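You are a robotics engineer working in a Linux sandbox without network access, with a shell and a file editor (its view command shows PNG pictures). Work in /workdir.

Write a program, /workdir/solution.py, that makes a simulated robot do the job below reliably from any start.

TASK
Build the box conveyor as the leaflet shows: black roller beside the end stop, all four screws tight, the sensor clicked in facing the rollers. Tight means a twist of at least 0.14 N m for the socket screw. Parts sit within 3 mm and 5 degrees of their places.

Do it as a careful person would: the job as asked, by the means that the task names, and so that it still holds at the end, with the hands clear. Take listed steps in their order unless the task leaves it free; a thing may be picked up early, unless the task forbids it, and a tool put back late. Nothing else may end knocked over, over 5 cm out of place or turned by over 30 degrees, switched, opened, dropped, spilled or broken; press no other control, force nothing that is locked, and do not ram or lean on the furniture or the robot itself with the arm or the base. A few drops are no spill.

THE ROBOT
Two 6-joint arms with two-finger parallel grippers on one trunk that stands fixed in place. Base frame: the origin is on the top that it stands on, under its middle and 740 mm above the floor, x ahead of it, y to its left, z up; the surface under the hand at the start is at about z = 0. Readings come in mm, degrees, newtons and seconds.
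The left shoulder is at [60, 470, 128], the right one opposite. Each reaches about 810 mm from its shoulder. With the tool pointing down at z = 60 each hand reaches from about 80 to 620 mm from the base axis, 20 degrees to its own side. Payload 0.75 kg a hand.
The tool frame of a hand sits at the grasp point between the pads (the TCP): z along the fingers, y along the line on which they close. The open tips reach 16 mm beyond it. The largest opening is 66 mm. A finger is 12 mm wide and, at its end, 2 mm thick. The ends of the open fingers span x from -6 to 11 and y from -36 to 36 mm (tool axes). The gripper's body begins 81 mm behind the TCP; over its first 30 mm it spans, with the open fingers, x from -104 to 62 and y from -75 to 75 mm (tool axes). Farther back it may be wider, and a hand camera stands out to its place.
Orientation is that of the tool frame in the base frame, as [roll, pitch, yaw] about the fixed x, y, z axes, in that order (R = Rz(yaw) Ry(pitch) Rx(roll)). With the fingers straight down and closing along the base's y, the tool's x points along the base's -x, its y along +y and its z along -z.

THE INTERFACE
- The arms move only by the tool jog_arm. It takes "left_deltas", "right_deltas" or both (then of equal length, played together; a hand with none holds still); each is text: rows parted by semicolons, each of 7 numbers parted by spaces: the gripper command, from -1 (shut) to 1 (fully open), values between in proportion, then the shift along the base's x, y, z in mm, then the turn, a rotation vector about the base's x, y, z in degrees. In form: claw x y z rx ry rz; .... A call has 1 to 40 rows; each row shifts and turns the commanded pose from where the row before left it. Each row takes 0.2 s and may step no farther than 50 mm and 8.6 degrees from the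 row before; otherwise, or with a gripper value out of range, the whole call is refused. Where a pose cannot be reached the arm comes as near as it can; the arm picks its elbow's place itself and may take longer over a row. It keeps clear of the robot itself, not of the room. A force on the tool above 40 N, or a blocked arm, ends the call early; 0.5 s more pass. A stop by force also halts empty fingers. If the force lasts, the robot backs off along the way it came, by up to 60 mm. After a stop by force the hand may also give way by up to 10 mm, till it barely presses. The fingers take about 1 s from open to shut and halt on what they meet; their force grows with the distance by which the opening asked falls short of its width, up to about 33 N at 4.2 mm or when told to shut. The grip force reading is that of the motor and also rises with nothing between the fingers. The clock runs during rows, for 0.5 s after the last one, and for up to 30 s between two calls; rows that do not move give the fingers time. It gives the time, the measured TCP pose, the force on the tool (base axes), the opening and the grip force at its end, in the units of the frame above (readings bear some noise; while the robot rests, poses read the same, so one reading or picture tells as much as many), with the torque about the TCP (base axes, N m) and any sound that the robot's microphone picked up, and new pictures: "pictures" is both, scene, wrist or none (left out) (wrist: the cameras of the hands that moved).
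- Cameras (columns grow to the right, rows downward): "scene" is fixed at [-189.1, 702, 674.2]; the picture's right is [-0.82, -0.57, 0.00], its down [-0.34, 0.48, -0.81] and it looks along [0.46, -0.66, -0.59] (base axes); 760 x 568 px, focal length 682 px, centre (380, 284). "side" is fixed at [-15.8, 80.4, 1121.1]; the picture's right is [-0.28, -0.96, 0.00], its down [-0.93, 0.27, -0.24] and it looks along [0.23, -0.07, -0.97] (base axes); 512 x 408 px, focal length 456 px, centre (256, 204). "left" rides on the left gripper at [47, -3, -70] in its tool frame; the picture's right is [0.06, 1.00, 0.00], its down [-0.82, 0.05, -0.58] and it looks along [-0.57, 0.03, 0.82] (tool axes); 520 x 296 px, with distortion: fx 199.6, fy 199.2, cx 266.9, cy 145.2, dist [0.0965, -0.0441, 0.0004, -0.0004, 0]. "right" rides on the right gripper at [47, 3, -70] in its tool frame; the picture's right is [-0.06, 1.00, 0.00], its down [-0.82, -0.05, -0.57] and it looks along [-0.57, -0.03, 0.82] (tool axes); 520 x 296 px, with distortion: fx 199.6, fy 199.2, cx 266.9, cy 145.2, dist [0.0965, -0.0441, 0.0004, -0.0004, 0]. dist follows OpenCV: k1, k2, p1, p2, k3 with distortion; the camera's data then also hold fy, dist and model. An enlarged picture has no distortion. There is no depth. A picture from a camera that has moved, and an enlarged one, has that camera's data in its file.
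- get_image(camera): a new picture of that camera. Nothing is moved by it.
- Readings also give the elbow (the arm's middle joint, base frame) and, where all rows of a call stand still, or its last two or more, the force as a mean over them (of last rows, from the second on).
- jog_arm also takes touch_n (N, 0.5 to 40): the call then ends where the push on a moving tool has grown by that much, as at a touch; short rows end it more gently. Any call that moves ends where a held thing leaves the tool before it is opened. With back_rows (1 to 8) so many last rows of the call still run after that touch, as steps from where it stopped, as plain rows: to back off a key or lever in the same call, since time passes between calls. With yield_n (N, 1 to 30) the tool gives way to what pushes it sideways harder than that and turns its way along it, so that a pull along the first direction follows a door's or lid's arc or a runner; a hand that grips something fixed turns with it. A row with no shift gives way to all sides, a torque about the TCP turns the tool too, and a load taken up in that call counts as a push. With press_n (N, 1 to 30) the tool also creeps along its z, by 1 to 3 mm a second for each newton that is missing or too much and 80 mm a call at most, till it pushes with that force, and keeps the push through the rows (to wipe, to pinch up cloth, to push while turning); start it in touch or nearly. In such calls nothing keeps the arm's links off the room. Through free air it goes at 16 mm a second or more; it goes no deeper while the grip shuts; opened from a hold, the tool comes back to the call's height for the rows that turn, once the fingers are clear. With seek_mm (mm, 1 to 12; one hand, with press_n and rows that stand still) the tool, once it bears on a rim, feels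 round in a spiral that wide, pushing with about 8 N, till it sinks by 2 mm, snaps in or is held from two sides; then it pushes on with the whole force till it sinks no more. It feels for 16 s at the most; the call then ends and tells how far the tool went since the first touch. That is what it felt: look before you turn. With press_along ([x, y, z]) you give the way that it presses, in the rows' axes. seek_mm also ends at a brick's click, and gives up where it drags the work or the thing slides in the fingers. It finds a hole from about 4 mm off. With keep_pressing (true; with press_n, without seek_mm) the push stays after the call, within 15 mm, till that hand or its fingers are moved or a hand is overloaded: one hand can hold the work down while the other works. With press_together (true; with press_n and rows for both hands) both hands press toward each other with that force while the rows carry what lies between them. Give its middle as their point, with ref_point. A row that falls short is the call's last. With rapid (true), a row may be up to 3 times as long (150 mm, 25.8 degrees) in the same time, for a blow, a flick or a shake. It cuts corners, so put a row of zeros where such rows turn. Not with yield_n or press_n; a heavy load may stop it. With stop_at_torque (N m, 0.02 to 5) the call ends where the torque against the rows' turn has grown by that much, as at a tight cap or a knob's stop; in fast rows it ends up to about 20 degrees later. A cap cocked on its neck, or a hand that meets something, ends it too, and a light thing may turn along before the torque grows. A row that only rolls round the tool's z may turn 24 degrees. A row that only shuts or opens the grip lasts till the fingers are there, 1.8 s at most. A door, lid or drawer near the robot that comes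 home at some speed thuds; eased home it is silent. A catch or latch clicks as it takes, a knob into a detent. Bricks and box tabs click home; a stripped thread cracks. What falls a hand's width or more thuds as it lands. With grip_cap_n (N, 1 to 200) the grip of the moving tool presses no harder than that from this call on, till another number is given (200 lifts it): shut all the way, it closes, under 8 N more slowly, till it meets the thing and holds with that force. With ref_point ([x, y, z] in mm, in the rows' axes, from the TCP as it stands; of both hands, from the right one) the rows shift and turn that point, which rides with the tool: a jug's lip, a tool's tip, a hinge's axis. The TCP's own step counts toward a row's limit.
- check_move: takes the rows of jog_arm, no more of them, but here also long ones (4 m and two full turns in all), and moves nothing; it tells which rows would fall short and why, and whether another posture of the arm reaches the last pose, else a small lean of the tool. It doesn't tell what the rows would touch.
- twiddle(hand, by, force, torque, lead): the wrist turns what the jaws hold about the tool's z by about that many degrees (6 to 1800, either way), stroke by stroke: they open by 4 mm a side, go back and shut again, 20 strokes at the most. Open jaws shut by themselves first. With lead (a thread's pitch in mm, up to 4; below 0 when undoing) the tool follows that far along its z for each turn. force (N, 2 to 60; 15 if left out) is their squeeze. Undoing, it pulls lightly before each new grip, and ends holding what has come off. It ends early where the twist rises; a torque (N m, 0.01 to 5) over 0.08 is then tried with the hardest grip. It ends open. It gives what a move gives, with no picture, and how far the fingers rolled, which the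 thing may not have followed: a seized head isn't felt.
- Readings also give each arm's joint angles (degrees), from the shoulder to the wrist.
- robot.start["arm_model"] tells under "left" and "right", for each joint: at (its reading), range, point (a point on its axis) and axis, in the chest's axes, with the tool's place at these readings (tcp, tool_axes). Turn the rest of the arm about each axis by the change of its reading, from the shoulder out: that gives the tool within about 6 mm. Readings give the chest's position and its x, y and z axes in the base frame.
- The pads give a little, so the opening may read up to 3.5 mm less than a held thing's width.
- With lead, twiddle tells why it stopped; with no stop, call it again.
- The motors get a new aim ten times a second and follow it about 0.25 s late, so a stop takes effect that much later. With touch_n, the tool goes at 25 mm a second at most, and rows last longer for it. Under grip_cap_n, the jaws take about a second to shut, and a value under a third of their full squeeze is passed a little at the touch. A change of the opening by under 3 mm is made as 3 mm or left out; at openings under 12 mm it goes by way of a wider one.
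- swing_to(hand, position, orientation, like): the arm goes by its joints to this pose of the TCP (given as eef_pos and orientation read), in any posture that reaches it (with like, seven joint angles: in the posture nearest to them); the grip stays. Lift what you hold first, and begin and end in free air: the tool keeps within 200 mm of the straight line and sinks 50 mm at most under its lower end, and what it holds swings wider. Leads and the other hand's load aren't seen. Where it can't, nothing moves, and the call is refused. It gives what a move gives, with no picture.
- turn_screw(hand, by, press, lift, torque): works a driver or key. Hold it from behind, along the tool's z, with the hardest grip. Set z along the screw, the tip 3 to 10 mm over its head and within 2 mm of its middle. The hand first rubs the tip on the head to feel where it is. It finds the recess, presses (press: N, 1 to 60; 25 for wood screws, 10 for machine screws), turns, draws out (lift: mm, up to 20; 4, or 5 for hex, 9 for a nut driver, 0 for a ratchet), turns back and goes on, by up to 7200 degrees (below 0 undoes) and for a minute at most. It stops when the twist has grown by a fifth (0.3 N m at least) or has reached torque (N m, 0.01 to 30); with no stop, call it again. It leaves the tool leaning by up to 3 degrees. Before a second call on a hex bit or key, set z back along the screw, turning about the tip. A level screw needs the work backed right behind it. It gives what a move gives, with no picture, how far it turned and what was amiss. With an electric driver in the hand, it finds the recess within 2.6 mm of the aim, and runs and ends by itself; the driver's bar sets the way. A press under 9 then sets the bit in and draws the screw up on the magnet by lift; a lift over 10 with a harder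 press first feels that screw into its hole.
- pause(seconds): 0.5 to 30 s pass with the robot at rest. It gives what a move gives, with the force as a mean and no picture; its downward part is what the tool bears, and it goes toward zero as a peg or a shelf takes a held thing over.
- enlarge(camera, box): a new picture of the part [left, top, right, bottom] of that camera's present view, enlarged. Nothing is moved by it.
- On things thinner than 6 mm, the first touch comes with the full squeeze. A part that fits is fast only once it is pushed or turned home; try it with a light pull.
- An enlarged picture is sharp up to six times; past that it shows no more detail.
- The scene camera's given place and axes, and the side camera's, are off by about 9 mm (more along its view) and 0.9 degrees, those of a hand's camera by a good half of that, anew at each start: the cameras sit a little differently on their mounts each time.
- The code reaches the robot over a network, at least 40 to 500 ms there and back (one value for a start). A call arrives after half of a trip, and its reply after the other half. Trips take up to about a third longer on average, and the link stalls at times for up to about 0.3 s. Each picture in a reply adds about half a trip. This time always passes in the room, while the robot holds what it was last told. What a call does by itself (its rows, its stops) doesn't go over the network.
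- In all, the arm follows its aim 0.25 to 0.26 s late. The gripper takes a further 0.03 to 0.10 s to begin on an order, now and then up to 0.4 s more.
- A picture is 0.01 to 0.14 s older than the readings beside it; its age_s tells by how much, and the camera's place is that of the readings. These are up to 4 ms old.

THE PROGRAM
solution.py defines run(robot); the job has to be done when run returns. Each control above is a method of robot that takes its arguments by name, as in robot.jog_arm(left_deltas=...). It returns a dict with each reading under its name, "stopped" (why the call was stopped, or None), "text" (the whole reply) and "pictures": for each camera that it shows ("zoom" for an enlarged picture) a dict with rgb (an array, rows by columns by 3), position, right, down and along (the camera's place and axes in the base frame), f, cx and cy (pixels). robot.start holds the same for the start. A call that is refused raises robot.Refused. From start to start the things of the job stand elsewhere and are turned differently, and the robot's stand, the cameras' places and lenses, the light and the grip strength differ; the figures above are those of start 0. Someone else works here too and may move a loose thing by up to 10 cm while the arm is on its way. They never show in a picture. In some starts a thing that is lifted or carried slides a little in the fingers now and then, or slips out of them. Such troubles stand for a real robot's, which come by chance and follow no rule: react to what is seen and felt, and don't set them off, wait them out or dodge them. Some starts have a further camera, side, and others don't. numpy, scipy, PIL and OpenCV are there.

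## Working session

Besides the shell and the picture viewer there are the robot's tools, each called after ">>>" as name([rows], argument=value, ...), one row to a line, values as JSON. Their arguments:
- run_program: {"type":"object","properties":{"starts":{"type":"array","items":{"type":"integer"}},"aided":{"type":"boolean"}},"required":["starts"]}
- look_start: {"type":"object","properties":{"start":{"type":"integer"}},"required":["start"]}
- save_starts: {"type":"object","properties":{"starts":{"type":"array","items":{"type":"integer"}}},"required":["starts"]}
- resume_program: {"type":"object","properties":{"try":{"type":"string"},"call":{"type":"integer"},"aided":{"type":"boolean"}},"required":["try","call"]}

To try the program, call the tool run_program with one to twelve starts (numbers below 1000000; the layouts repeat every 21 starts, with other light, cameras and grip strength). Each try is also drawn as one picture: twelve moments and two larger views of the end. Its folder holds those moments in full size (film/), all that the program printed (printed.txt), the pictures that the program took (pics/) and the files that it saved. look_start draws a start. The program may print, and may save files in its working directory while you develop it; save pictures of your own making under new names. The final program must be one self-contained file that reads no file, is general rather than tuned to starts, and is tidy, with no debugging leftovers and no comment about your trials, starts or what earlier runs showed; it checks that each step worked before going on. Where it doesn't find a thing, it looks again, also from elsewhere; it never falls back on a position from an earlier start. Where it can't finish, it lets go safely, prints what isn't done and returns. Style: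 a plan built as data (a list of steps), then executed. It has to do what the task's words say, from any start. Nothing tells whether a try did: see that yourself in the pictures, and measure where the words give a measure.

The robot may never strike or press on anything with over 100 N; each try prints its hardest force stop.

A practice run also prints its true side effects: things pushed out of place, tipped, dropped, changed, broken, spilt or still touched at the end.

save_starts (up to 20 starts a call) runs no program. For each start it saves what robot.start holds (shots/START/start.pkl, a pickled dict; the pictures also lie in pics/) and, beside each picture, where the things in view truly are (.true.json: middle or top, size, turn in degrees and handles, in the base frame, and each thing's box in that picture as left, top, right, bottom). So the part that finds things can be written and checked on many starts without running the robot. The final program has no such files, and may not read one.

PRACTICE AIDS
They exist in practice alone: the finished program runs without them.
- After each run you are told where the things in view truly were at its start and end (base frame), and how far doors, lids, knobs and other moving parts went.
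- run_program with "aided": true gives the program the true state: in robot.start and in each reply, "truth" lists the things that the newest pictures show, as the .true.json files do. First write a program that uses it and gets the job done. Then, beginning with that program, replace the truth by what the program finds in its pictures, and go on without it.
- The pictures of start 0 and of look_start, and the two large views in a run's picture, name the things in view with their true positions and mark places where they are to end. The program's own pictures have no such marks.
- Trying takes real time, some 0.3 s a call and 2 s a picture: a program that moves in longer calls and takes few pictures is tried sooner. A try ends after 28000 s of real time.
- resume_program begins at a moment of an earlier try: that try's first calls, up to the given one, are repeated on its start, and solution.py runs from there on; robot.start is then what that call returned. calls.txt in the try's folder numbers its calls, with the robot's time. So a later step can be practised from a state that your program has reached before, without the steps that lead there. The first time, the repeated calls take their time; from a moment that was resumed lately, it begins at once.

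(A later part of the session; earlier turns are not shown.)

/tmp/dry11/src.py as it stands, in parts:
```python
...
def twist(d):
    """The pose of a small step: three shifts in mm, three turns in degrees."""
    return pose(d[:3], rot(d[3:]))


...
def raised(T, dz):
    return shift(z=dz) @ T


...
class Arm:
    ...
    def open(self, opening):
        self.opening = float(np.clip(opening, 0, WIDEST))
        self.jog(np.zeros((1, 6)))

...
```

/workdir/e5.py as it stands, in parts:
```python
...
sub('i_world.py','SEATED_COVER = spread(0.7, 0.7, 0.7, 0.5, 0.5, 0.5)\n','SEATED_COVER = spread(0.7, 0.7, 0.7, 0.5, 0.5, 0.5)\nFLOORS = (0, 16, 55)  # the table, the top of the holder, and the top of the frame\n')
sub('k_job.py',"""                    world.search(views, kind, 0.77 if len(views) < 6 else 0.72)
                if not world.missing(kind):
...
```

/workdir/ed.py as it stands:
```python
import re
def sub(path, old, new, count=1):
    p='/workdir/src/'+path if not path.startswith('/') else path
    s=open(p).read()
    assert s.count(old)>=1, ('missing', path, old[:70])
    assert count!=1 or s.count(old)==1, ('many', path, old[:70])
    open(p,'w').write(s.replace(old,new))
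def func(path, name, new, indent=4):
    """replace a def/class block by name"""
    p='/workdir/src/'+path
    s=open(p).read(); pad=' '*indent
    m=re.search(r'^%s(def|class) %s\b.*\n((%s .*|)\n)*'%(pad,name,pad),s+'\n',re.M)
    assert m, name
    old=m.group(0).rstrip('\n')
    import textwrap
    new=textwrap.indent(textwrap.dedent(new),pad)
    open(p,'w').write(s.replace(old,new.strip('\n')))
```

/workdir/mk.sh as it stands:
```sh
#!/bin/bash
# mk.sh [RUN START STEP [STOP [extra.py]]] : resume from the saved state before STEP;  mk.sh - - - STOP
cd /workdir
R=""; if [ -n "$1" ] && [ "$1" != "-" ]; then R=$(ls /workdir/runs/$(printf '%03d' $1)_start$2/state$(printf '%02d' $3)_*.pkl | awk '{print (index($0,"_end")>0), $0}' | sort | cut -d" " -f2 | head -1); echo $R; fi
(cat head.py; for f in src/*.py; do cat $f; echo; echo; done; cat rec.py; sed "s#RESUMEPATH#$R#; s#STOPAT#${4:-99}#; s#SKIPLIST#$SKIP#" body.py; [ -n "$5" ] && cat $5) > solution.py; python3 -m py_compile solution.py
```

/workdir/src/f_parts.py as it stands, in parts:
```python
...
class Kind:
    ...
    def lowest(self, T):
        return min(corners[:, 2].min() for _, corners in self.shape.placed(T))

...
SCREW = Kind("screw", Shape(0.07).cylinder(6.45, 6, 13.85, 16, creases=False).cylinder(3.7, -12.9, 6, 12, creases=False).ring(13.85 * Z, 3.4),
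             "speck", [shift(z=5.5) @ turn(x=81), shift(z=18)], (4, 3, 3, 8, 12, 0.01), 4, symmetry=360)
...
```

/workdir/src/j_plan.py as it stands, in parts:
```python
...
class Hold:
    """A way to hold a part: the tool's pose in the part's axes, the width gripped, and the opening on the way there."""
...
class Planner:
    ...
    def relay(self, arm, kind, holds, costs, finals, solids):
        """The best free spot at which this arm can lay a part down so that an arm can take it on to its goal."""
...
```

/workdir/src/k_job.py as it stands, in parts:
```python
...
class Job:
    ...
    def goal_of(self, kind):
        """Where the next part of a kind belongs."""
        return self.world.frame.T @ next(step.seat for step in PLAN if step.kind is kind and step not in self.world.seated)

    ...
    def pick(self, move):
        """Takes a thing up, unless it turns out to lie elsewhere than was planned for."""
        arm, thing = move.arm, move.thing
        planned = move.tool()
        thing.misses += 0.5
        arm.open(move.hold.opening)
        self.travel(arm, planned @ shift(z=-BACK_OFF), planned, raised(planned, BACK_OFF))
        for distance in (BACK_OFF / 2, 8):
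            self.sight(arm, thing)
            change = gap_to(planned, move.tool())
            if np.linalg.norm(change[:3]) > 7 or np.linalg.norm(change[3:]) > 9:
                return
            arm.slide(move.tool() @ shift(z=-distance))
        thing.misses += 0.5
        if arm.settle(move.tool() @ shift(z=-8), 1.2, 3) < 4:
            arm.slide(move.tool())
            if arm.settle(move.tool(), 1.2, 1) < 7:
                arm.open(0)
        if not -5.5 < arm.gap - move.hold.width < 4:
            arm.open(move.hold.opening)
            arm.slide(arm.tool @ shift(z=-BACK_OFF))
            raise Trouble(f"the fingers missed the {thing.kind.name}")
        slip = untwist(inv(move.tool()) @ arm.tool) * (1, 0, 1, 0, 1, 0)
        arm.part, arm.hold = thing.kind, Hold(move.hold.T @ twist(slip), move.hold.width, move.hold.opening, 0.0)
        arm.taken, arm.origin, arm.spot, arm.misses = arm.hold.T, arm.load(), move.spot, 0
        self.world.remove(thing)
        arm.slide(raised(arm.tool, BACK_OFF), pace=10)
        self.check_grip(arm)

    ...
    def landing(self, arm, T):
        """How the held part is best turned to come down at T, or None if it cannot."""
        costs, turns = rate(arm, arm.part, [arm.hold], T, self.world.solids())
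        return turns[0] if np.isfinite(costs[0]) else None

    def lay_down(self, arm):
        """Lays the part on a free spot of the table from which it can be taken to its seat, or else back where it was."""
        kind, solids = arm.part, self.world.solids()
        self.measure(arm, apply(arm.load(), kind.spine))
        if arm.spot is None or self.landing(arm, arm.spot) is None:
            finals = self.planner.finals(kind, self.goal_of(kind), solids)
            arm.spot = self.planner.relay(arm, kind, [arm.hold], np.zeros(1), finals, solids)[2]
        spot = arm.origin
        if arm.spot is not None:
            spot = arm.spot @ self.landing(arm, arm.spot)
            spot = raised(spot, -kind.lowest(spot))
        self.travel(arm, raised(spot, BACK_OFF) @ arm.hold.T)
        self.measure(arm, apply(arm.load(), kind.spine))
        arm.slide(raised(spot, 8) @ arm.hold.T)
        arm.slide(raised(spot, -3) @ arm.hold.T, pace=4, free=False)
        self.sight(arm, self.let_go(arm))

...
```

```bash
cd /workdir && cat > /tmp/e1.py <<'EOF'
from ed import *
sub('k_job.py', """        if not -5.5 < arm.gap - move.hold.width < 4:
            arm.open(move.hold.opening)""", """        makeshift = thing.kind is SCREW and move.spot is not None and 6 < arm.gap < 9  # by the shank: enough to lay it down elsewhere
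        width = arm.gap + 1 if makeshift else move.hold.width
        if not -5.5 < arm.gap - width < 4:
            arm.open(move.hold.opening)""")
sub('k_job.py', "Hold(move.hold.T @ twist(slip), move.hold.width, move.hold.opening, 0.0)", "Hold(move.hold.T @ twist(slip), width, move.hold.opening, 0.0)")
EOF
PYTHONPATH=. python3 /tmp/e1.py && ./mk.sh 31 38 17 18 && cat rec.py body.py
```

```text
/workdir/runs/031_start38/state17_901.pkl


# ---- development only
import pickle, time, traceback
def _pack(r):
    r = dict(r)
    if r.get('pictures'):
        r['pictures'] = {c: dict(p, rgb=cv2.imencode('.png', p['rgb'])[1]) for c, p in r['pictures'].items()}
    return r
class Rec:
    def __init__(s, robot):
        s._r = robot; s.start = robot.start; s.Refused = robot.Refused; s._f = open('log.pkl', 'wb'); s.n = 0; s.t = s.t0 = robot.start.get('t', 0); s.truth = []
        pickle.dump(('start', {}, _pack(robot.start)), s._f)
    def __getattr__(s, name):
        def call(**k):
            s.n += 1
            if s.t - getattr(s, 't0', 0) > 700: raise RuntimeError('step too long')
            try: r = getattr(s._r, name)(**k)
            except s.Refused as e:
                pickle.dump((name, k, {'refused': str(e)}), s._f); s._f.flush(); note('REFUSED', name, e); raise
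            pickle.dump((name, k, _pack(r)), s._f); s._f.flush(); s.t = r.get('t', s.t); s.truth = r.get('truth') or s.truth
            return r
        return call
_N = []
def note(*a):
    np.set_printoptions(precision=2, suppress=True, linewidth=200)
    if not _N: _N.append(open('notes.txt', 'w'))
    __import__('builtins').print('%d %.0fs' % (REC[0].n, REC[0].t), *['%.2f' % v if isinstance(v, float) else v for v in a], file=_N[0], flush=True)
REC = []
import io, os
RESUME = 'RESUMEPATH'
STOP = STOPAT
SKIP = [SKIPLIST]
def _ids():
    return {k: v for k, v in globals().items() if isinstance(v, Kind) or (isinstance(v, type) and v.__module__ == Kind.__module__)} | {'PLAN%d' % k: s for k, s in enumerate(PLAN)}
def save_state(job, k, name):
    ids = {id(v): n for n, v in _ids().items()}; ids[id(job.robot)] = 'robot'
    class P(pickle.Pickler):
        def persistent_id(s, o): return ids.get(id(o))
    with open(name, 'wb') as f: P(f).dump((k, job))
def load_state(name, robot):
    ids = dict(_ids(), robot=robot)
    class U(pickle.Unpickler):
        def persistent_load(s, n): return ids[n]
    return U(open(name, 'rb')).load()
CUR = {}
def spy(cls, name, after):
    f = getattr(cls, name)
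    def g(self, *a, **k):
        r = f(self, *a, **k); after(self, r, *a, **k); return r
    setattr(cls, name, g)
def fmt(v, d=1): return ' '.join('%.*f' % (d, x) for x in v)
NAMES = {'black roller': 'brake roller', 'rail': 'guide rail', 'screw': 'socket screw', 'sensor': 'box sensor'}
def near(kind, T):
    c = [t['centre'] + [t['tilt']] for t in REC[0].truth if t['name'] == NAMES.get(kind.name, kind.name) and 'centre' in t]
    return min(c, key=lambda p: np.linalg.norm(p[:3] - T[:3, 3])) if c else None
def terr(kind, T):
    p = near(kind, T)
    return fmt(T[:3, 3] - p[:3]) if p else '-'
def where(arm):
    job, step = CUR['job'], CUR['step']
    if arm.part and step.kind is arm.part:
        S = job.world.frame.T @ step.seat; L = arm.load()
        if np.linalg.norm(L[:3, 3] - S[:3, 3]) < 70:
            e = apply(inv(job.world.frame.T), apply(L, arm.part.spine[[0, -1]])); h = apply(step.seat, arm.part.spine[[0, -1]])
            d = min((e - h, e[::-1] - h), key=np.linalg.norm)
            return 'seat ' + fmt(d.mean(0)) + ' ends ' + fmt((d[1] - d[0]) / 2)
    return 'tool ' + fmt(arm.tool[:3, 3])
def seatpos():
    return fmt((CUR['job'].world.frame.T @ CUR['step'].seat)[:2, 3]) if CUR['step'].kind else ''
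def instrument():
    spy(Arm, 'follow', lambda a, r, J, *x, **k: note('   move', a.side[0], where(a), 'miss', fmt(a.reading[:3, 3] - a.links.chain(J[-1])[1][:3, 3]), 'F', fmt(r[a.side + '_ft_force'], 0), r.get('heard') or ''))
    spy(Arm, 'push', lambda a, r, q, f: note('   push', f, fmt(a.reading[:3, 3]), a.sounds[-2:], near(SENSOR, a.tool)))
    spy(Arm, 'open', lambda a, r, o: note('   open', a.side[0], o, 'gap %.1f' % a.gap))
    spy(Job, 'measure', lambda j, r, a, *f: note('  measure', r, where(a), 'hold', fmt(untwist(inv(a.hold.T))), 'err', terr(a.part, a.load()), 'S', seatpos(), 'q', fmt(a.q[1:], 0), CUR['hand'], *CUR['fits'][-1:]))
    spy(World, 'confirm', lambda w, r, v, t, *x: note('  confirm', r, t.kind.name, fmt(t.T[:3, 3]), 'err', terr(t.kind, t.T), 'fits', *CUR['fits'][-1:]))
    spy(Job, 'gauge', lambda j, r, a, k, *x: note('  gauge', float(r), 'truth', near(SCREW, j.world.frame.T @ k.seat), 'fits', *CUR['fits'][-5:]))
    spy(World, 'search', lambda w, r, v, k, *x: k in PARTS and note('  search', k.name, len(v), [fmt(t.T[:3, 3], 0) for t in w.of(k)]))
    spy(Planner, 'first_move', lambda p, m, *x, **k: m.arm and note(" plan", m.arm.side, m.thing.kind.name, fmt(m.thing.T[:3, 3]), 'cost %.0f' % m.cost, 'tilt %.0f' % np.degrees(np.arccos(-m.tool()[2, 2] * .99999)),
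        'hold', fmt(untwist(inv(m.hold.T)), 0), 'open', m.hold.opening, 'spot', m.spot is not None and fmt(m.spot[:3, 3], 0)))
    spy(Planner, 'rake', lambda p, r, t: note(' rake', r[0].side, fmt(t.T[:3, 3]), 'way', fmt(r[2][:2, 3]), 'truth', near(t.kind, t.T)))
    spy(Planner, 'way_aside', lambda p, r, h, t: note(' aside', fmt(h.T[:3, 3]), r is not None and fmt(r[:2, 3])))
    f0 = refine; CUR['fits'] = []
    def refine2(kind, *a, **k):
        f = f0(kind, *a, **k); CUR['fits'] = CUR['fits'][-5:] + ['%s:%.2f/%d/%.1f' % (kind.name[:3], f.share, f.count, f.fill)]; return f
    globals()['refine'] = refine2
    globals()['print'] = lambda *a: note('!!', *a)
#EXTRA
def run(robot):
    robot = Rec(robot); REC.append(robot); instrument(); first = 0
    open('src.py', 'w').write(open(__file__).read())
    if RESUME:
        first, job = load_state(RESUME, robot)
    else: job = Job(robot)
    CUR['job'] = job; out = []
    for t in job.world.things: t.confirmed = getattr(t, 'confirmed', False)
    job.holder_moved = getattr(job, 'holder_moved', False)
    try:
        for k, step in enumerate(PLAN):
            if k < first or k in SKIP: continue
            if k >= STOP: break
            CUR['step'] = step; note('STEP', k, step.name); t0 = robot.t0 = robot.t
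            if k: save_state(job, k, 'state%02d_%d.pkl' % (k, robot.n))
            ok = job.do(step); out.append('%d%s' % (robot.t - t0, '' if ok else 'FAIL'))
            if not ok: break
        else: k += 1
        save_state(job, k, 'state%02d_%d_end.pkl' % (k, robot.n))
    except Exception:
        note(traceback.format_exc()); out.append('EXC')
    import builtins; builtins.print(*out)
```

>>> resume_program(try="031_start38", call=901, aided=true)

```text
start 38: the program ran to its end; ended at 1443 s after 203 calls; force stops 0; side effects: none; picture: runs/036_start38/film.png
truly, at the start (base frame, mm): steel roller middle [342.0, 487.0, 14.0], turned 45.0 degrees; steel roller middle [280.0, 334.0, 22.0], turned -90.0 degrees; steel roller middle [280.0, 286.0, 22.0], turned -90.0 degrees; steel roller middle [280.0, 238.0, 22.0], turned -90.0 degrees; steel roller middle [507.0, 365.0, 22.0], turned -117.0 degrees; steel roller middle [485.0, 323.0, 22.0], turned -117.0 degrees; brake roller middle [463.0, 280.0, 22.0], turned -117.0 degrees; guide rail middle [187.0, 33.0, 7.0], turned 96.0 degrees; guide rail middle [497.0, -25.0, 19.0], turned -92.0 degrees; end stop middle [409.0, -228.0, 16.0], turned -28.0 degrees; socket screw middle [172.0, -268.0, 18.0], turned -70.0 degrees; socket screw middle [185.0, -304.0, 18.0], turned -70.0 degrees; socket screw middle [198.0, -340.0, 18.0], turned -70.0 degrees; socket screw middle [197.0, -510.0, 5.0], turned 103.0 degrees; box sensor middle [499.0, -324.0, 11.0], turned 27.0 degrees; rail rest middle [467.0, -23.0, 6.0], turned -92.0 degrees
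truly, at the end (base frame, mm): steel roller middle [303.0, -115.0, 40.0], turned -90.0 degrees; steel roller middle [304.0, 135.0, 40.0], turned -90.0 degrees; steel roller middle [303.0, 85.0, 40.0], turned -90.0 degrees; steel roller middle [302.0, -65.0, 40.0], turned 90.0 degrees; steel roller middle [303.0, -15.0, 40.0], turned -90.0 degrees; steel roller middle [304.0, 35.0, 40.0], turned 90.0 degrees; brake roller middle [303.0, -165.0, 40.0], turned -90.0 degrees; guide rail middle [234.0, -15.0, 57.0], turned 90.0 degrees; guide rail middle [372.0, -15.0, 57.0], turned -90.0 degrees; end stop middle [409.0, -228.0, 16.0], turned -28.0 degrees; socket screw middle [372.0, -140.0, 58.0], turned -30.0 degrees; socket screw middle [372.0, 110.0, 58.0], turned 29.0 degrees; socket screw middle [234.0, -140.0, 58.0], turned 167.0 degrees; socket screw middle [234.0, 110.0, 63.0], turned 89.0 degrees; roller rest middle [280.0, 312.0, 14.0], turned -90.0 degrees; rail rest middle [467.0, -23.0, 6.0], turned -92.0 degrees
328
```

```bash
cd /workdir && grep -v "move r\|open r" runs/036_start38/notes.txt | cut -c1-200; sed -n 1,30p runs/036_start38/notes.txt | cut -c1-150
```

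```text
0 1114s STEP 17 set screw 4
0 1114s  plan right screw 187.7 -510.7 5.7 cost 29 tilt 31 hold 2 0 14 -90 0 -0 open 42.50 spot 90 -195 6
5 1122s   confirm True screw 189.5 -511.0 6.0 err -7.5 -1.0 1.0 fits scr:0.79/113/1.0
8 1124s   confirm True screw 189.6 -511.5 6.0 err -7.4 -1.5 1.0 fits scr:0.77/120/1.0
14 1130s   measure False tool 195.4 -514.1 64.9 hold 1.9 0.0 12.4 -90.0 0.1 0.1 err -12.2 -12.0 4.3 S 230.3 108.7 q 4 127 4 78 -155 0.27/41 fra:0.00/0/1.0
18 1136s   measure False tool 196.8 -514.8 66.8 hold 1.9 0.0 12.4 -90.0 0.1 0.1 err -12.7 -11.7 5.3 S 230.3 108.7 q 4 127 4 79 -154 0.32/34 fra:0.00/0/1.0
25 1145s   confirm False screw 192.2 -512.6 5.7 err -3.8 -27.6 0.7 fits scr:0.54/92/0.6
25 1145s   search screw 2 ['189 -487 6']
25 1145s !! set screw 4: the screw is not where it was
30 1162s   confirm True screw 188.4 -486.1 5.9 err -7.6 -1.1 0.9 fits scr:0.74/114/0.9
34 1165s   confirm True screw 188.4 -486.3 6.1 err -7.6 -1.3 1.1 fits scr:0.76/119/0.9
34 1165s  aside 190.8 -342.7 -0.3 False
34 1165s  rake right 188.4 -486.3 6.1 way 7.0 -26.2 truth [196.0, -485.0, 5.0, 81]
46 1185s   confirm True screw 188.3 -490.1 5.9 err -7.7 -1.1 0.9 fits scr:0.79/112/0.9
50 1189s   confirm True screw 188.2 -490.1 6.0 err -7.8 -1.1 1.0 fits scr:0.74/119/0.9
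50 1189s  aside 190.8 -342.7 -0.3 False
50 1189s  rake right 188.2 -490.1 6.0 way 4.4 18.6 truth [196.0, -489.0, 5.0, 81]
62 1208s   confirm True screw 190.1 -474.0 5.7 err -7.9 -1.0 0.7 fits scr:0.73/110/0.9
68 1221s   confirm True screw 190.3 -474.7 5.6 err -7.7 -1.7 0.6 fits scr:0.76/111/1.0
68 1221s  aside 190.8 -342.7 -0.3 False
68 1221s  rake right 190.3 -474.7 5.6 way 14.2 8.0 truth [198.0, -473.0, 5.0, 81]
80 1248s   confirm True screw 192.8 -463.0 5.6 err -7.2 -2.0 0.6 fits scr:0.77/104/1.0
85 1252s   confirm True screw 192.9 -462.8 5.6 err -7.1 -1.8 0.6 fits scr:0.78/111/1.0
85 1252s  aside 190.8 -342.7 -0.3 False
85 1252s  rake right 192.9 -462.8 5.6 way 11.2 -22.6 truth [200.0, -461.0, 5.0, 81]
99 1279s   confirm True screw 192.7 -462.8 5.7 err -7.3 -1.8 0.7 fits scr:0.77/104/1.0
104 1283s   confirm True screw 192.8 -462.7 5.6 err -7.2 -1.7 0.6 fits scr:0.79/111/1.0
104 1283s  aside 190.8 -342.7 -0.3 False
104 1283s  rake right 192.8 -462.7 5.6 way -3.7 -30.2 truth [200.0, -461.0, 5.0, 81]
117 1314s   confirm True screw 189.4 -491.0 5.5 err -7.6 -1.0 0.5 fits scr:0.74/115/1.0
122 1327s   confirm True screw 189.4 -491.3 5.6 err -7.6 -1.3 0.6 fits scr:0.74/111/0.9
122 1327s  aside 190.8 -342.7 -0.3 False
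122 1327s  rake right 189.4 -491.3 5.6 way -5.5 -28.9 truth [197.0, -490.0, 5.0, 81]
132 1347s !! set screw 4: the right hand cannot get there
138 1356s   confirm True screw 189.7 -508.5 5.9 err -8.3 -0.5 0.9 fits scr:0.71/119/0.9
138 1356s  aside 190.8 -342.7 -0.3 False
138 1356s  rake right 189.7 -508.5 5.9 way -1.8 -33.7 truth [198.0, -508.0, 5.0, 81]
150 1376s   confirm True screw 187.7 -535.5 5.7 err -8.3 -0.5 0.7 fits scr:0.70/110/0.9
150 1376s  plan right screw 187.7 -535.5 5.7 cost 27 tilt 17 hold -8 0 12 0 85 0 open 21 spot 279 -299 6
155 1383s   confirm True screw 187.2 -535.8 5.7 err -8.8 -0.8 0.7 fits scr:0.78/125/0.8
158 1385s   confirm True screw 187.3 -535.9 5.6 err -8.7 -0.9 0.6 fits scr:0.79/123/0.9
164 1391s   measure True tool 187.2 -544.5 62.4 hold -9.1 0.1 12.5 1.2 84.8 -1.1 err -9.4 -0.2 -1.7 S 230.3 108.6 q -7 133 -7 68 -52 0.83/103 fra:0.00/0/1.0
167 1398s   measure True tool 284.4 -302.5 66.6 hold -9.2 -0.5 13.2 1.0 84.8 -0.7 err -7.5 -1.6 -0.5 S 230.3 108.6 q 3 122 -18 50 -96 0.84/103 fra:0.83/71/1.0
174 1405s   confirm True screw 279.7 -299.0 5.7 err -7.3 -2.0 0.7 fits scr:0.83/124/1.0
174 1405s  plan right screw 279.7 -299.0 5.7 cost 8 tilt 41 hold 8 0 21 -0 -140 -0 open 28 spot False
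178 1415s   confirm True screw 279.5 -298.4 5.4 err -7.5 -1.4 0.4 fits scr:0.80/127/0.8
181 1417s   confirm True screw 279.2 -298.3 5.2 err -7.8 -1.3 0.2 fits scr:0.81/130/0.6
188 1430s   measure True seat 0.4 1.1 37.7 ends 0.7 0.2 -0.0 hold 9.4 -0.7 20.6 -0.4 -144.8 -0.4 err -3.6 -1.8 0.7 S 230.3 108.6 q 44 60 35 49 -60 0.85/91 fra:0.82/312/1.0
191 1432s   measure True seat -0.8 0.3 18.6 ends -0.2 -0.1 -0.0 hold 9.2 -0.5 22.1 -0.3 -143.0 -0.4 err -3.4 -1.6 0.6 S 230.3 108.6 q 46 57 30 51 -55 0.84/102 fra:0.82/280/1.0
198 1438s   measure True seat 1.6 0.5 0.6 ends -0.7 -0.2 -0.0 hold 9.7 -0.4 20.3 -0.0 -138.6 0.0 err -3.3 -3.1 0.6 S 230.3 108.6 q 47 61 34 47 -60 0.81/58 fra:0.83/285/1.0
203 1443s    home 0.81 84 1.0 -0.3 -0.2 -0.2 0.2 -0.3 0.0 score 22 -17
0 1114s STEP 17 set screw 4
0 1114s  plan right screw 187.7 -510.7 5.7 cost 29 tilt 31 hold 2 0 14 -90 0 -0 open 42.50 spot 90 -195 6
1 1117s    open r 42.50 gap 42.9
3 1122s    move r tool 214.8 -525.4 61.6 miss -0.3 0.4 0.5 F 2 0 7 
5 1122s   confirm True screw 189.5 -511.0 6.0 err -7.5 -1.0 1.0 fits scr:0.79/113/1.0
6 1124s    move r tool 206.8 -520.8 41.9 miss 0.2 -0.1 -0.1 F 2 0 8 
8 1124s   confirm True screw 189.6 -511.5 6.0 err -7.4 -1.5 1.0 fits scr:0.77/120/1.0
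9 1126s    move r tool 200.3 -517.4 29.6 miss -0.1 -0.1 -0.1 F 3 0 8 
10 1127s    move r tool 197.0 -515.1 22.9 miss 0.2 -0.0 0.1 F 1 -2 8 
11 1128s    open r 0 gap 7.2
12 1130s    move r tool 195.4 -514.1 64.8 miss -1.3 0.6 -2.0 F 0 0 -12 
14 1130s   measure False tool 195.4 -514.1 64.9 hold 1.9 0.0 12.4 -90.0 0.1 0.1 err -12.2 -12.0 4.3 S 230.3 108.7 q 4 127 4 78 -155 0.27/41 fra:0.00/0
16 1136s    move r tool 196.8 -514.8 66.8 miss 0.2 -0.1 -0.0 F -1 0 -11 
18 1136s   measure False tool 196.8 -514.8 66.8 hold 1.9 0.0 12.4 -90.0 0.1 0.1 err -12.7 -11.7 5.3 S 230.3 108.7 q 4 127 4 79 -154 0.32/34 fra:0.00/0
19 1140s    move r tool 197.0 -515.2 30.9 miss 0.5 -0.5 1.1 F 2 -1 7 
20 1141s    move r tool 196.6 -514.6 21.4 miss 0.1 0.1 2.6 F 1 -2 24 
21 1143s    open r 42.50 gap 39.6
22 1144s    move r tool 201.4 -523.7 38.5 miss -1.8 1.0 -1.4 F -0 1 -12 
23 1145s    move r tool 211.2 -529.2 57.2 miss -0.6 0.4 -0.4 F 0 0 -11 
25 1145s   confirm False screw 192.2 -512.6 5.7 err -3.8 -27.6 0.7 fits scr:0.54/92/0.6
25 1145s   search screw 2 ['189 -487 6']
25 1145s !! set screw 4: the screw is not where it was
26 1153s    move r tool 211.4 -529.2 101.1 miss 0.1 -0.0 -1.1 F 1 -0 -11 
27 1155s    open r 66.00 gap 66.0
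28 1162s    move r tool 215.1 -502.7 69.7 miss -0.2 -0.2 -0.9 F 12 -7 -2 
30 1162s   confirm True screw 188.4 -486.1 5.9 err -7.6 -1.1 0.9 fits scr:0.74/114/0.9
31 1164s    open r 66.00 gap 66.0
32 1165s    move r tool 213.1 -501.3 70.0 miss -1.5 -0.2 -0.8 F 11 -3 -4 
34 1165s   confirm True screw 188.4 -486.3 6.1 err -7.6 -1.3 1.1 fits scr:0.76/119/0.9
34 1165s  aside 190.8 -342.7 -0.3 False
```

```bash
cd /workdir && cat > /tmp/e1.py <<'EOF'
from ed import *
sub('k_job.py', """        if arm.spot is None or self.landing(arm, arm.spot) is None:""", """        if arm.spot is None or self.landing(arm, raised(arm.spot, 3)) is None:""")
sub('k_job.py', """            spot = arm.spot @ self.landing(arm, arm.spot)
""", """            spot = arm.spot @ self.landing(arm, raised(arm.spot, 3))
""")
EOF
PYTHONPATH=. python3 /tmp/e1.py && ./mk.sh 31 38 17 18; grep -n "def lay_down" -A 18 src/k_job.py
```

```text
/workdir/runs/031_start38/state17_901.pkl
266:    def lay_down(self, arm):
267-        """Lays the part on a free spot of the table from which it can be taken to its seat, or else back where it was."""
268-        kind, solids = arm.part, self.world.solids()
269-        self.measure(arm, apply(arm.load(), kind.spine))
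270-        if arm.spot is None or self.landing(arm, raised(arm.spot, 3)) is None:
271-            finals = self.planner.finals(kind, self.goal_of(kind), solids)
272-            arm.spot = self.planner.relay(arm, kind, [arm.hold], np.zeros(1), finals, solids)[2]
273-        spot = arm.origin
274-        if arm.spot is not None:
275-            spot = arm.spot @ self.landing(arm, raised(arm.spot, 3))
276-            spot = raised(spot, -kind.lowest(spot))
277-        self.travel(arm, raised(spot, BACK_OFF) @ arm.hold.T)
278-        self.measure(arm, apply(arm.load(), kind.spine))
279-        arm.slide(raised(spot, 8) @ arm.hold.T)
280-        arm.slide(raised(spot, -3) @ arm.hold.T, pace=4, free=False)
281-        self.sight(arm, self.let_go(arm))
282-
283-    # ---- fitting parts
284-
```

```bash
cd /workdir && cat > /tmp/e1.py <<'EOF'
from ed import *
sub('k_job.py', """        if arm.spot is None or self.landing(arm, raised(arm.spot, 3)) is None:
            finals = self.planner.finals(kind, self.goal_of(kind), solids)
            arm.spot = self.planner.relay(arm, kind, [arm.hold], np.zeros(1), finals, solids)[2]
        spot = arm.origin
        if arm.spot is not None:
            spot = arm.spot @ self.landing(arm, raised(arm.spot, 3))
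            spot = raised(spot, -kind.lowest(spot))
""", """        turned = None if arm.spot is None else self.landing(arm, raised(arm.spot, 3))
        if turned is None:
            finals = self.planner.finals(kind, self.goal_of(kind), solids)
            arm.spot = self.planner.relay(arm, kind, [arm.hold], np.zeros(1), finals, solids)[2]
            turned = None if arm.spot is None else self.landing(arm, arm.spot)
        spot = arm.origin if turned is None else raised(arm.spot @ turned, -kind.lowest(arm.spot @ turned))
""")
EOF
PYTHONPATH=. python3 /tmp/e1.py && ./mk.sh
```

```text
(no output)
```

>>> run_program(starts=[22,27,28,29,33,39,52,65], aided=true)

```text
start 22: the program ran to its end; ended at 1360 s after 1220 calls; force stops 0; side effects: none; picture: runs/037_start22/film.png
truly, at the start (base frame, mm): steel roller middle [323.0, 443.0, 17.0], turned 148.0 degrees; steel roller middle [280.0, 334.0, 22.0], turned -90.0 degrees; steel roller middle [280.0, 286.0, 22.0], turned -90.0 degrees; steel roller middle [285.0, 193.0, 20.0], turned 155.0 degrees; steel roller middle [475.0, 322.0, 22.0], turned -87.0 degrees; steel roller middle [478.0, 274.0, 22.0], turned -87.0 degrees; brake roller middle [481.0, 226.0, 22.0], turned -87.0 degrees; guide rail middle [442.0, -11.0, 19.0], turned -82.0 degrees; guide rail middle [501.0, -3.0, 19.0], turned -82.0 degrees; end stop middle [492.0, -327.0, 16.0], turned -88.0 degrees; socket screw middle [128.0, -182.0, 18.0], turned -57.0 degrees; socket screw middle [149.0, -214.0, 18.0], turned -57.0 degrees; socket screw middle [170.0, -246.0, 18.0], turned -57.0 degrees; socket screw middle [258.0, -409.0, 5.0], turned -92.0 degrees; box sensor middle [346.0, -405.0, 11.0], turned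 22.0 degrees; roller rest middle [280.0, 310.0, 14.0], turned -90.0 degrees
truly, at the end (base frame, mm): steel roller middle [304.0, -65.0, 40.0], turned 90.0 degrees; steel roller middle [302.0, 85.0, 40.0], turned -90.0 degrees; steel roller middle [304.0, 135.0, 40.0], turned 90.0 degrees; steel roller middle [302.0, -115.0, 40.0], turned -90.0 degrees; steel roller middle [304.0, -15.0, 40.0], turned -90.0 degrees; steel roller middle [302.0, 35.0, 40.0], turned -90.0 degrees; brake roller middle [303.0, -165.0, 40.0], turned 90.0 degrees; guide rail middle [234.0, -15.0, 57.0], turned -90.0 degrees; guide rail middle [372.0, -15.0, 57.0], turned -90.0 degrees; end stop middle [303.0, -205.0, 56.0], turned -90.0 degrees; socket screw middle [372.0, -140.0, 58.0], turned -7.0 degrees; socket screw middle [372.0, 110.0, 58.0], turned 82.0 degrees; socket screw middle [234.0, -140.0, 58.0], turned -127.0 degrees; box sensor middle [399.0, -40.0, 66.0], turned -90.0 degrees; hex driver middle [213.0, -313.0, 65.0], turned -56.0 degrees; roller rest middle [280.0, 311.0, 14.0], turned -90.0 degrees
85 54 37 37 31 28 26 29 64 30 36 34 160 30 150 38 151 58 143 32 74 19 4

start 27: the program ran to its end; ended at 1489 s after 1270 calls; force stops 0; side effects: none; picture: runs/037_start27/film.png
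truly, at the start (base frame, mm): steel roller middle [220.0, 376.0, 17.0], turned 140.0 degrees; steel roller middle [179.0, 274.0, 22.0], turned -86.0 degrees; steel roller middle [182.0, 226.0, 22.0], turned -86.0 degrees; steel roller middle [186.0, 179.0, 22.0], turned -86.0 degrees; steel roller middle [446.0, 285.0, 22.0], turned -99.0 degrees; steel roller middle [439.0, 238.0, 22.0], turned -99.0 degrees; brake roller middle [432.0, 190.0, 22.0], turned -99.0 degrees; guide rail middle [407.0, -30.0, 19.0], turned -96.0 degrees; guide rail middle [466.0, -36.0, 19.0], turned -96.0 degrees; end stop middle [341.0, -329.0, 16.0], turned -78.0 degrees; socket screw middle [244.0, -301.0, 5.0], turned -121.0 degrees; socket screw middle [235.0, -338.0, 10.0], turned 76.0 degrees; socket screw middle [215.0, -441.0, 18.0], turned -80.0 degrees; socket screw middle [222.0, -478.0, 18.0], turned -80.0 degrees; box sensor middle [418.0, -455.0, 11.0], turned -21.0 degrees; roller rest middle [439.0, 238.0, 14.0], turned -99.0 degrees
truly, at the end (base frame, mm): steel roller middle [253.0, -115.0, 40.0], turned -90.0 degrees; steel roller middle [254.0, -165.0, 40.0], turned 90.0 degrees; steel roller middle [253.0, 85.0, 40.0], turned -90.0 degrees; steel roller middle [254.0, 35.0, 40.0], turned 90.0 degrees; steel roller middle [253.0, -65.0, 40.0], turned -90.0 degrees; steel roller middle [252.0, -15.0, 40.0], turned -90.0 degrees; brake roller middle [252.0, -215.0, 40.0], turned 90.0 degrees; guide rail middle [322.0, -65.0, 57.0], turned -90.0 degrees; guide rail middle [184.0, -65.0, 57.0], turned -90.0 degrees; end stop middle [253.0, -255.0, 56.0], turned 90.0 degrees; socket screw middle [184.0, -190.0, 58.0], turned -32.0 degrees; socket screw middle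 [184.0, 60.0, 58.0], turned -76.0 degrees; socket screw middle [322.0, -190.0, 58.0], turned 58.0 degrees; box sensor middle [349.0, -90.0, 66.0], turned -90.0 degrees; hex driver middle [228.0, -520.0, 65.0], turned -80.0 degrees; screw holder middle [215.0, -444.0, 21.0], turned -80.0 degrees
87 0 65 42 32 30 34 27 67 41 61 33 155 41 163 68 164 59 144 37 107 20 3

start 28: the program ran to its end; ended at 1812 s after 1303 calls; force stops 1, the hardest at 50 N; side effects: none; picture: runs/037_start28/film.png
truly, at the start (base frame, mm): steel roller middle [356.0, 462.0, 14.0], turned 16.0 degrees; steel roller middle [225.0, 355.0, 22.0], turned -106.0 degrees; steel roller middle [211.0, 309.0, 22.0], turned -106.0 degrees; steel roller middle [198.0, 263.0, 22.0], turned -106.0 degrees; steel roller middle [417.0, 341.0, 22.0], turned -91.0 degrees; steel roller middle [416.0, 293.0, 22.0], turned -91.0 degrees; brake roller middle [429.0, 225.0, 20.0], turned 60.0 degrees; guide rail middle [181.0, 31.0, 7.0], turned 79.0 degrees; guide rail middle [521.0, -32.0, 19.0], turned -90.0 degrees; end stop middle [405.0, -281.0, 16.0], turned -129.0 degrees; socket screw middle [170.0, -229.0, 18.0], turned -81.0 degrees; socket screw middle [176.0, -266.0, 18.0], turned -81.0 degrees; socket screw middle [182.0, -304.0, 18.0], turned -81.0 degrees; socket screw middle [323.0, -483.0, 5.0], turned 60.0 degrees; box sensor middle [400.0, -359.0, 11.0], turned 122.0 degrees; roller rest middle [218.0, 332.0, 14.0], turned -106.0 degrees
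truly, at the end (base frame, mm): steel roller middle [304.0, 135.0, 40.0], turned 90.0 degrees; steel roller middle [303.0, 35.0, 40.0], turned 90.0 degrees; steel roller middle [304.0, 85.0, 40.0], turned 90.0 degrees; steel roller middle [302.0, -115.0, 40.0], turned -90.0 degrees; steel roller middle [304.0, -65.0, 40.0], turned -90.0 degrees; steel roller middle [304.0, -15.0, 40.0], turned 90.0 degrees; brake roller middle [302.0, -165.0, 40.0], turned 90.0 degrees; guide rail middle [372.0, -15.0, 57.0], turned -90.0 degrees; guide rail middle [234.0, -15.0, 57.0], turned -90.0 degrees; end stop middle [303.0, -205.0, 56.0], turned 90.0 degrees; socket screw middle [372.0, -140.0, 58.0], turned -45.0 degrees; socket screw middle [372.0, 110.0, 58.0], turned -72.0 degrees; socket screw middle [234.0, -140.0, 58.0], turned 57.0 degrees; socket screw middle [234.0, 110.0, 58.0], turned -138.0 degrees; box sensor middle [399.0, -40.0, 66.0], turned -90.0 degrees; hex driver middle [195.0, -384.0, 65.0], turned -81.0 degrees
97 0 101 72 54 38 40 51 74 66 56 35 167 40 230 43 198 79 191 44 88 32 7

start 29: the program ran to its end; ended at 1589 s after 1244 calls; force stops 0; side effects: none; picture: runs/037_start29/film.png
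truly, at the start (base frame, mm): steel roller middle [299.0, 509.0, 14.0], turned -70.0 degrees; steel roller middle [267.0, 362.0, 22.0], turned -112.0 degrees; steel roller middle [249.0, 318.0, 22.0], turned -112.0 degrees; steel roller middle [231.0, 273.0, 22.0], turned -112.0 degrees; steel roller middle [466.0, 417.0, 18.0], turned -129.0 degrees; steel roller middle [509.0, 339.0, 22.0], turned -73.0 degrees; brake roller middle [523.0, 293.0, 22.0], turned -73.0 degrees; guide rail middle [435.0, 64.0, 19.0], turned -91.0 degrees; guide rail middle [495.0, 62.0, 19.0], turned -91.0 degrees; end stop middle [414.0, -254.0, 16.0], turned -70.0 degrees; socket screw middle [211.0, -222.0, 18.0], turned -95.0 degrees; socket screw middle [207.0, -260.0, 18.0], turned -95.0 degrees; socket screw middle [200.0, -336.0, 18.0], turned -95.0 degrees; box sensor middle [492.0, -324.0, 11.0], turned -74.0 degrees; rail rest middle [465.0, 63.0, 6.0], turned -91.0 degrees; roller rest middle [258.0, 340.0, 14.0], turned -112.0 degrees
truly, at the end (base frame, mm): steel roller middle [303.0, -65.0, 40.0], turned -90.0 degrees; steel roller middle [303.0, 135.0, 40.0], turned 90.0 degrees; steel roller middle [304.0, 85.0, 40.0], turned 90.0 degrees; steel roller middle [304.0, -15.0, 40.0], turned -90.0 degrees; steel roller middle [303.0, 35.0, 40.0], turned -90.0 degrees; steel roller middle [304.0, 185.0, 40.0], turned -90.0 degrees; brake roller middle [303.0, -115.0, 40.0], turned -90.0 degrees; guide rail middle [234.0, 35.0, 57.0], turned 90.0 degrees; guide rail middle [372.0, 35.0, 57.0], turned -90.0 degrees; end stop middle [303.0, -155.0, 56.0], turned -90.0 degrees; socket screw middle [372.0, -90.0, 58.0], turned 105.0 degrees; socket screw middle [372.0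, 160.0, 58.0], turned -37.0 degrees; socket screw middle [234.0, 160.0, 58.0], turned -110.0 degrees; socket screw middle [234.0, -90.0, 58.0], turned 133.0 degrees; box sensor middle [399.0, 10.0, 66.0], turned -90.0 degrees; hex driver middle [196.0, -379.0, 65.0], turned -95.0 degrees
92 0 68 34 37 37 39 32 39 35 40 47 171 48 172 53 155 75 234 41 104 21 4

start 33: the program ran to its end; ended at 1565 s after 1129 calls; force stops 0; side effects: none; picture: runs/037_start33/film.png
truly, at the start (base frame, mm): steel roller middle [312.0, 476.0, 14.0], turned 62.0 degrees; steel roller middle [280.0, 307.0, 22.0], turned -90.0 degrees; steel roller middle [280.0, 259.0, 22.0], turned -90.0 degrees; steel roller middle [280.0, 211.0, 22.0], turned -90.0 degrees; steel roller middle [457.0, 378.0, 22.0], turned -84.0 degrees; steel roller middle [462.0, 330.0, 22.0], turned -84.0 degrees; brake roller middle [467.0, 283.0, 22.0], turned -84.0 degrees; guide rail middle [169.0, -13.0, 7.0], turned 100.0 degrees; guide rail middle [505.0, 30.0, 19.0], turned -96.0 degrees; end stop middle [410.0, -256.0, 16.0], turned 56.0 degrees; socket screw middle [173.0, -263.0, 18.0], turned -78.0 degrees; socket screw middle [346.0, -348.0, 5.0], turned -102.0 degrees; socket screw middle [196.0, -374.0, 18.0], turned -78.0 degrees; box sensor middle [282.0, -354.0, 11.0], turned 25.0 degrees; roller rest middle [280.0, 283.0, 14.0], turned -90.0 degrees; roller rest middle [462.0, 330.0, 14.0], turned -84.0 degrees
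truly, at the end (base frame, mm): steel roller middle [302.0, -115.0, 40.0], turned 90.0 degrees; steel roller middle [304.0, 85.0, 40.0], turned -90.0 degrees; steel roller middle [302.0, 35.0, 40.0], turned -90.0 degrees; steel roller middle [303.0, -15.0, 40.0], turned 90.0 degrees; steel roller middle [302.0, -65.0, 40.0], turned -90.0 degrees; steel roller middle [303.0, 135.0, 40.0], turned -90.0 degrees; brake roller middle [303.0, -165.0, 40.0], turned 90.0 degrees; guide rail middle [372.0, -15.0, 57.0], turned 90.0 degrees; guide rail middle [234.0, -15.0, 57.0], turned -90.0 degrees; end stop middle [303.0, -205.0, 56.0], turned 90.0 degrees; socket screw middle [372.0, 110.0, 58.0], turned -5.0 degrees; socket screw middle [372.0, -140.0, 58.0], turned 43.0 degrees; socket screw middle [234.0, 110.0, 58.0], turned -170.0 degrees; socket screw middle [234.0, -140.0, 58.0], turned 33.0 degrees; box sensor middle [399.0, -40.0, 66.0], turned -90.0 degrees; hex driver middle [204.0, -418.0, 65.0], turned -78.0 degrees
96 0 72 43 47 34 34 34 75 42 38 43 182 43 174 52 156 48 168 45 101 24 4

start 39: the program ran to its end; ended at 1875 s after 1260 calls; force stops 1, the hardest at 40 N; side effects: none; picture: runs/037_start39/film.png
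truly, at the start (base frame, mm): steel roller middle [260.0, 418.0, 14.0], turned -125.0 degrees; steel roller middle [256.0, 259.0, 22.0], turned -89.0 degrees; steel roller middle [256.0, 211.0, 22.0], turned -89.0 degrees; steel roller middle [257.0, 163.0, 22.0], turned -89.0 degrees; steel roller middle [543.0, 299.0, 22.0], turned -114.0 degrees; steel roller middle [523.0, 255.0, 22.0], turned -114.0 degrees; brake roller middle [474.0, 142.0, 14.0], turned -129.0 degrees; guide rail middle [466.0, -70.0, 19.0], turned -90.0 degrees; guide rail middle [526.0, -70.0, 19.0], turned -90.0 degrees; end stop middle [456.0, -293.0, 16.0], turned -76.0 degrees; socket screw middle [211.0, -313.0, 5.0], turned -40.0 degrees; socket screw middle [286.0, -417.0, 18.0], turned -84.0 degrees; socket screw middle [212.0, -531.0, 5.0], turned 61.0 degrees; socket screw middle [294.0, -493.0, 18.0], turned -84.0 degrees; box sensor middle [537.0, -408.0, 11.0], turned -46.0 degrees; roller rest middle [256.0, 235.0, 14.0], turned -89.0 degrees
truly, at the end (base frame, mm): steel roller middle [303.0, -165.0, 40.0], turned -90.0 degrees; steel roller middle [303.0, 35.0, 40.0], turned -90.0 degrees; steel roller middle [302.0, 85.0, 40.0], turned -90.0 degrees; steel roller middle [303.0, -15.0, 40.0], turned 90.0 degrees; steel roller middle [303.0, -65.0, 40.0], turned -90.0 degrees; steel roller middle [302.0, -115.0, 40.0], turned -90.0 degrees; brake roller middle [304.0, -215.0, 40.0], turned -90.0 degrees; guide rail middle [234.0, -65.0, 57.0], turned 90.0 degrees; guide rail middle [372.0, -65.0, 57.0], turned -90.0 degrees; end stop middle [303.0, -255.0, 56.0], turned 90.0 degrees; socket screw middle [234.0, -190.0, 58.0], turned 4.0 degrees; socket screw middle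 [372.0, -190.0, 58.0], turned -144.0 degrees; socket screw middle [234.0, 60.0, 58.0], turned -112.0 degrees; socket screw middle [372.0, 60.0, 58.0], turned 80.0 degrees; box sensor middle [399.0, -90.0, 66.0], turned -90.0 degrees; hex driver middle [299.0, -535.0, 65.0], turned -84.0 degrees
101 0 91 48 47 55 39 41 93 67 40 42 193 53 202 81 195 93 192 50 114 26 4

start 52: the program ran to its end; ended at 703 s after 330 calls; force stops 0; side effects: none; picture: runs/037_start52/film.png
truly, at the start (base frame, mm): steel roller middle [351.0, 502.0, 14.0], turned 119.0 degrees; steel roller middle [280.0, 384.0, 22.0], turned -90.0 degrees; steel roller middle [280.0, 336.0, 22.0], turned -90.0 degrees; steel roller middle [210.0, 237.0, 14.0], turned 108.0 degrees; steel roller middle [487.0, 415.0, 22.0], turned -83.0 degrees; steel roller middle [492.0, 368.0, 22.0], turned -83.0 degrees; brake roller middle [462.0, 240.0, 14.0], turned 77.0 degrees; guide rail middle [455.0, 21.0, 19.0], turned -87.0 degrees; guide rail middle [515.0, 25.0, 19.0], turned -87.0 degrees; end stop middle [455.0, -240.0, 16.0], turned 12.0 degrees; socket screw middle [136.0, -238.0, 18.0], turned -64.0 degrees; socket screw middle [284.0, -177.0, 5.0], turned -141.0 degrees; socket screw middle [169.0, -306.0, 18.0], turned -64.0 degrees; socket screw middle [186.0, -340.0, 18.0], turned -64.0 degrees; box sensor middle [355.0, -444.0, 11.0], turned -95.0 degrees; roller rest middle [280.0, 360.0, 14.0], turned -90.0 degrees
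truly, at the end (base frame, mm): steel roller middle [351.0, 502.0, 14.0], turned 119.0 degrees; steel roller middle [280.0, 384.0, 22.0], turned -90.0 degrees; steel roller middle [280.0, 336.0, 22.0], turned -90.0 degrees; steel roller middle [210.0, 237.0, 14.0], turned 108.0 degrees; steel roller middle [487.0, 415.0, 22.0], turned -83.0 degrees; steel roller middle [492.0, 368.0, 22.0], turned -83.0 degrees; brake roller middle [462.0, 240.0, 14.0], turned 77.0 degrees; guide rail middle [455.0, 21.0, 19.0], turned -87.0 degrees; guide rail middle [515.0, 25.0, 19.0], turned -87.0 degrees; end stop middle [455.0, -240.0, 16.0], turned 12.0 degrees; socket screw middle [136.0, -238.0, 18.0], turned -64.0 degrees; socket screw middle [284.0, -177.0, 5.0], turned -141.0 degrees; socket screw middle [169.0, -306.0, 18.0], turned -64.0 degrees; socket screw middle [186.0, -340.0, 18.0], turned -64.0 degrees; box sensor middle [355.0, -444.0, 11.0], turned -95.0 degrees; hex driver middle [204.0, -378.0, 65.0], turned -64.0 degrees
EXC

start 65: the program ran to its end; ended at 1765 s after 1285 calls; force stops 0; side effects: none; picture: runs/037_start65/film.png
truly, at the start (base frame, mm): steel roller middle [442.0, 415.0, 14.0], turned -109.0 degrees; steel roller middle [216.0, 295.0, 22.0], turned -84.0 degrees; steel roller middle [221.0, 247.0, 22.0], turned -84.0 degrees; steel roller middle [226.0, 200.0, 22.0], turned -84.0 degrees; steel roller middle [462.0, 302.0, 22.0], turned -110.0 degrees; steel roller middle [445.0, 257.0, 22.0], turned -110.0 degrees; brake roller middle [429.0, 212.0, 22.0], turned -110.0 degrees; guide rail middle [449.0, -28.0, 19.0], turned -98.0 degrees; guide rail middle [521.0, -34.0, 19.0], turned -92.0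 degrees; end stop middle [469.0, -256.0, 16.0], turned -86.0 degrees; socket screw middle [310.0, -387.0, 18.0], turned -102.0 degrees; socket screw middle [302.0, -424.0, 18.0], turned -102.0 degrees; socket screw middle [199.0, -409.0, 5.0], turned 126.0 degrees; socket screw middle [213.0, -556.0, 5.0], turned 161.0 degrees; box sensor middle [479.0, -429.0, 11.0], turned 168.0 degrees; roller rest middle [445.0, 257.0, 14.0], turned -110.0 degrees
truly, at the end (base frame, mm): steel roller middle [302.0, -15.0, 40.0], turned -90.0 degrees; steel roller middle [303.0, -65.0, 40.0], turned -90.0 degrees; steel roller middle [303.0, -165.0, 40.0], turned -90.0 degrees; steel roller middle [303.0, -115.0, 40.0], turned -90.0 degrees; steel roller middle [302.0, 35.0, 40.0], turned -90.0 degrees; steel roller middle [303.0, 85.0, 40.0], turned 90.0 degrees; brake roller middle [304.0, -215.0, 40.0], turned -90.0 degrees; guide rail middle [372.0, -65.0, 57.0], turned -90.0 degrees; guide rail middle [234.0, -65.0, 57.0], turned -90.0 degrees; end stop middle [303.0, -255.0, 56.0], turned -90.0 degrees; socket screw middle [372.0, 60.0, 58.0], turned -9.0 degrees; socket screw middle [372.0, -190.0, 58.0], turned -125.0 degrees; socket screw middle [234.0, -190.0, 58.0], turned -162.0 degrees; socket screw middle [234.0, 60.0, 58.0], turned 143.0 degrees; box sensor middle [399.0, -90.0, 66.0], turned -90.0 degrees; hex driver middle [277.0, -540.0, 65.0], turned -102.0 degrees
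96 0 69 40 37 47 43 38 82 42 53 35 167 45 186 102 200 132 180 38 99 22 4
```

```bash
cd /workdir; grep -v "move \|open " runs/037_start52/notes.txt | cut -c1-200 | head -70; for s in 22 27 28 29 33 39 65; do echo == $s; grep '!!' runs/037_start$s/notes.txt | cut -c1-170; done
```

```text
0 0s STEP 0 find the parts
23 46s !! find the parts: the frame is not in sight
45 93s !! find the parts: the frame is not in sight
67 140s !! find the parts: the frame is not in sight
89 187s !! find the parts: the frame is not in sight
111 235s !! find the parts: the frame is not in sight
133 282s !! find the parts: the frame is not in sight
155 329s !! find the parts: the frame is not in sight
177 377s !! find the parts: the frame is not in sight
199 424s !! find the parts: the frame is not in sight
221 471s !! find the parts: the frame is not in sight
243 518s !! find the parts: the frame is not in sight
265 564s !! find the parts: the frame is not in sight
287 610s !! find the parts: the frame is not in sight
309 656s !! find the parts: the frame is not in sight
331 703s Traceback (most recent call last):
  File "solution.py", line 2254, in run
    ok = job.do(step); out.append('%d%s' % (robot.t - t0, '' if ok else 'FAIL'))
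  File "solution.py", line 2111, in do
    if step.action(self, step):
       ~~~~~~~~~~~^^^^^^^^^^^^
  File "solution.py", line 2083, in find_things
    self.survey()
    ~~~~~~~~~~~^^
  File "solution.py", line 1682, in survey
    pictures += [arm.picture()] if pictures else [arm.picture(FINGER_BOX), arm.picture()]
                 ~~~~~~~~~~~^^
  File "solution.py", line 985, in picture
    return self.listen(self.robot.enlarge(camera=self.side, box=[int(v) for v in box]))["pictures"]["zoom"]
                       ~~~~~~~~~~~~~~~~~~^^^^^^^^^^^^^^^^^^^^^^^^^^^^^^^^^^^^^^^^^^^^^
  File "solution.py", line 2167, in call
    if s.t - getattr(s, 't0', 0) > 700: raise RuntimeError('step too long')
                                        ^^^^^^^^^^^^^^^^^^^^^^^^^^^^^^^^^^^
RuntimeError: step too long

== 22
== 27
== 28
100 217s !! seat steel roller 2: the left arm was stopped: stopped in row 6 (left hand): the held thing left the tool; the commanded pose is now the measured one
383 619s !! seat rail 2: the fingers missed the rail
== 29
== 33
== 39
72 168s !! seat steel roller 1: the left arm was stopped: stopped in row 7 (left hand): the force on the tool passed its limit at 40 N (the readings are from after the st
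338 547s !! seat rail 1: the fingers missed the rail
== 65
722 1006s !! set screw 3: the right arm was stopped: out of reach
956 1310s !! set screw 4: the right arm was stopped: out of reach
```

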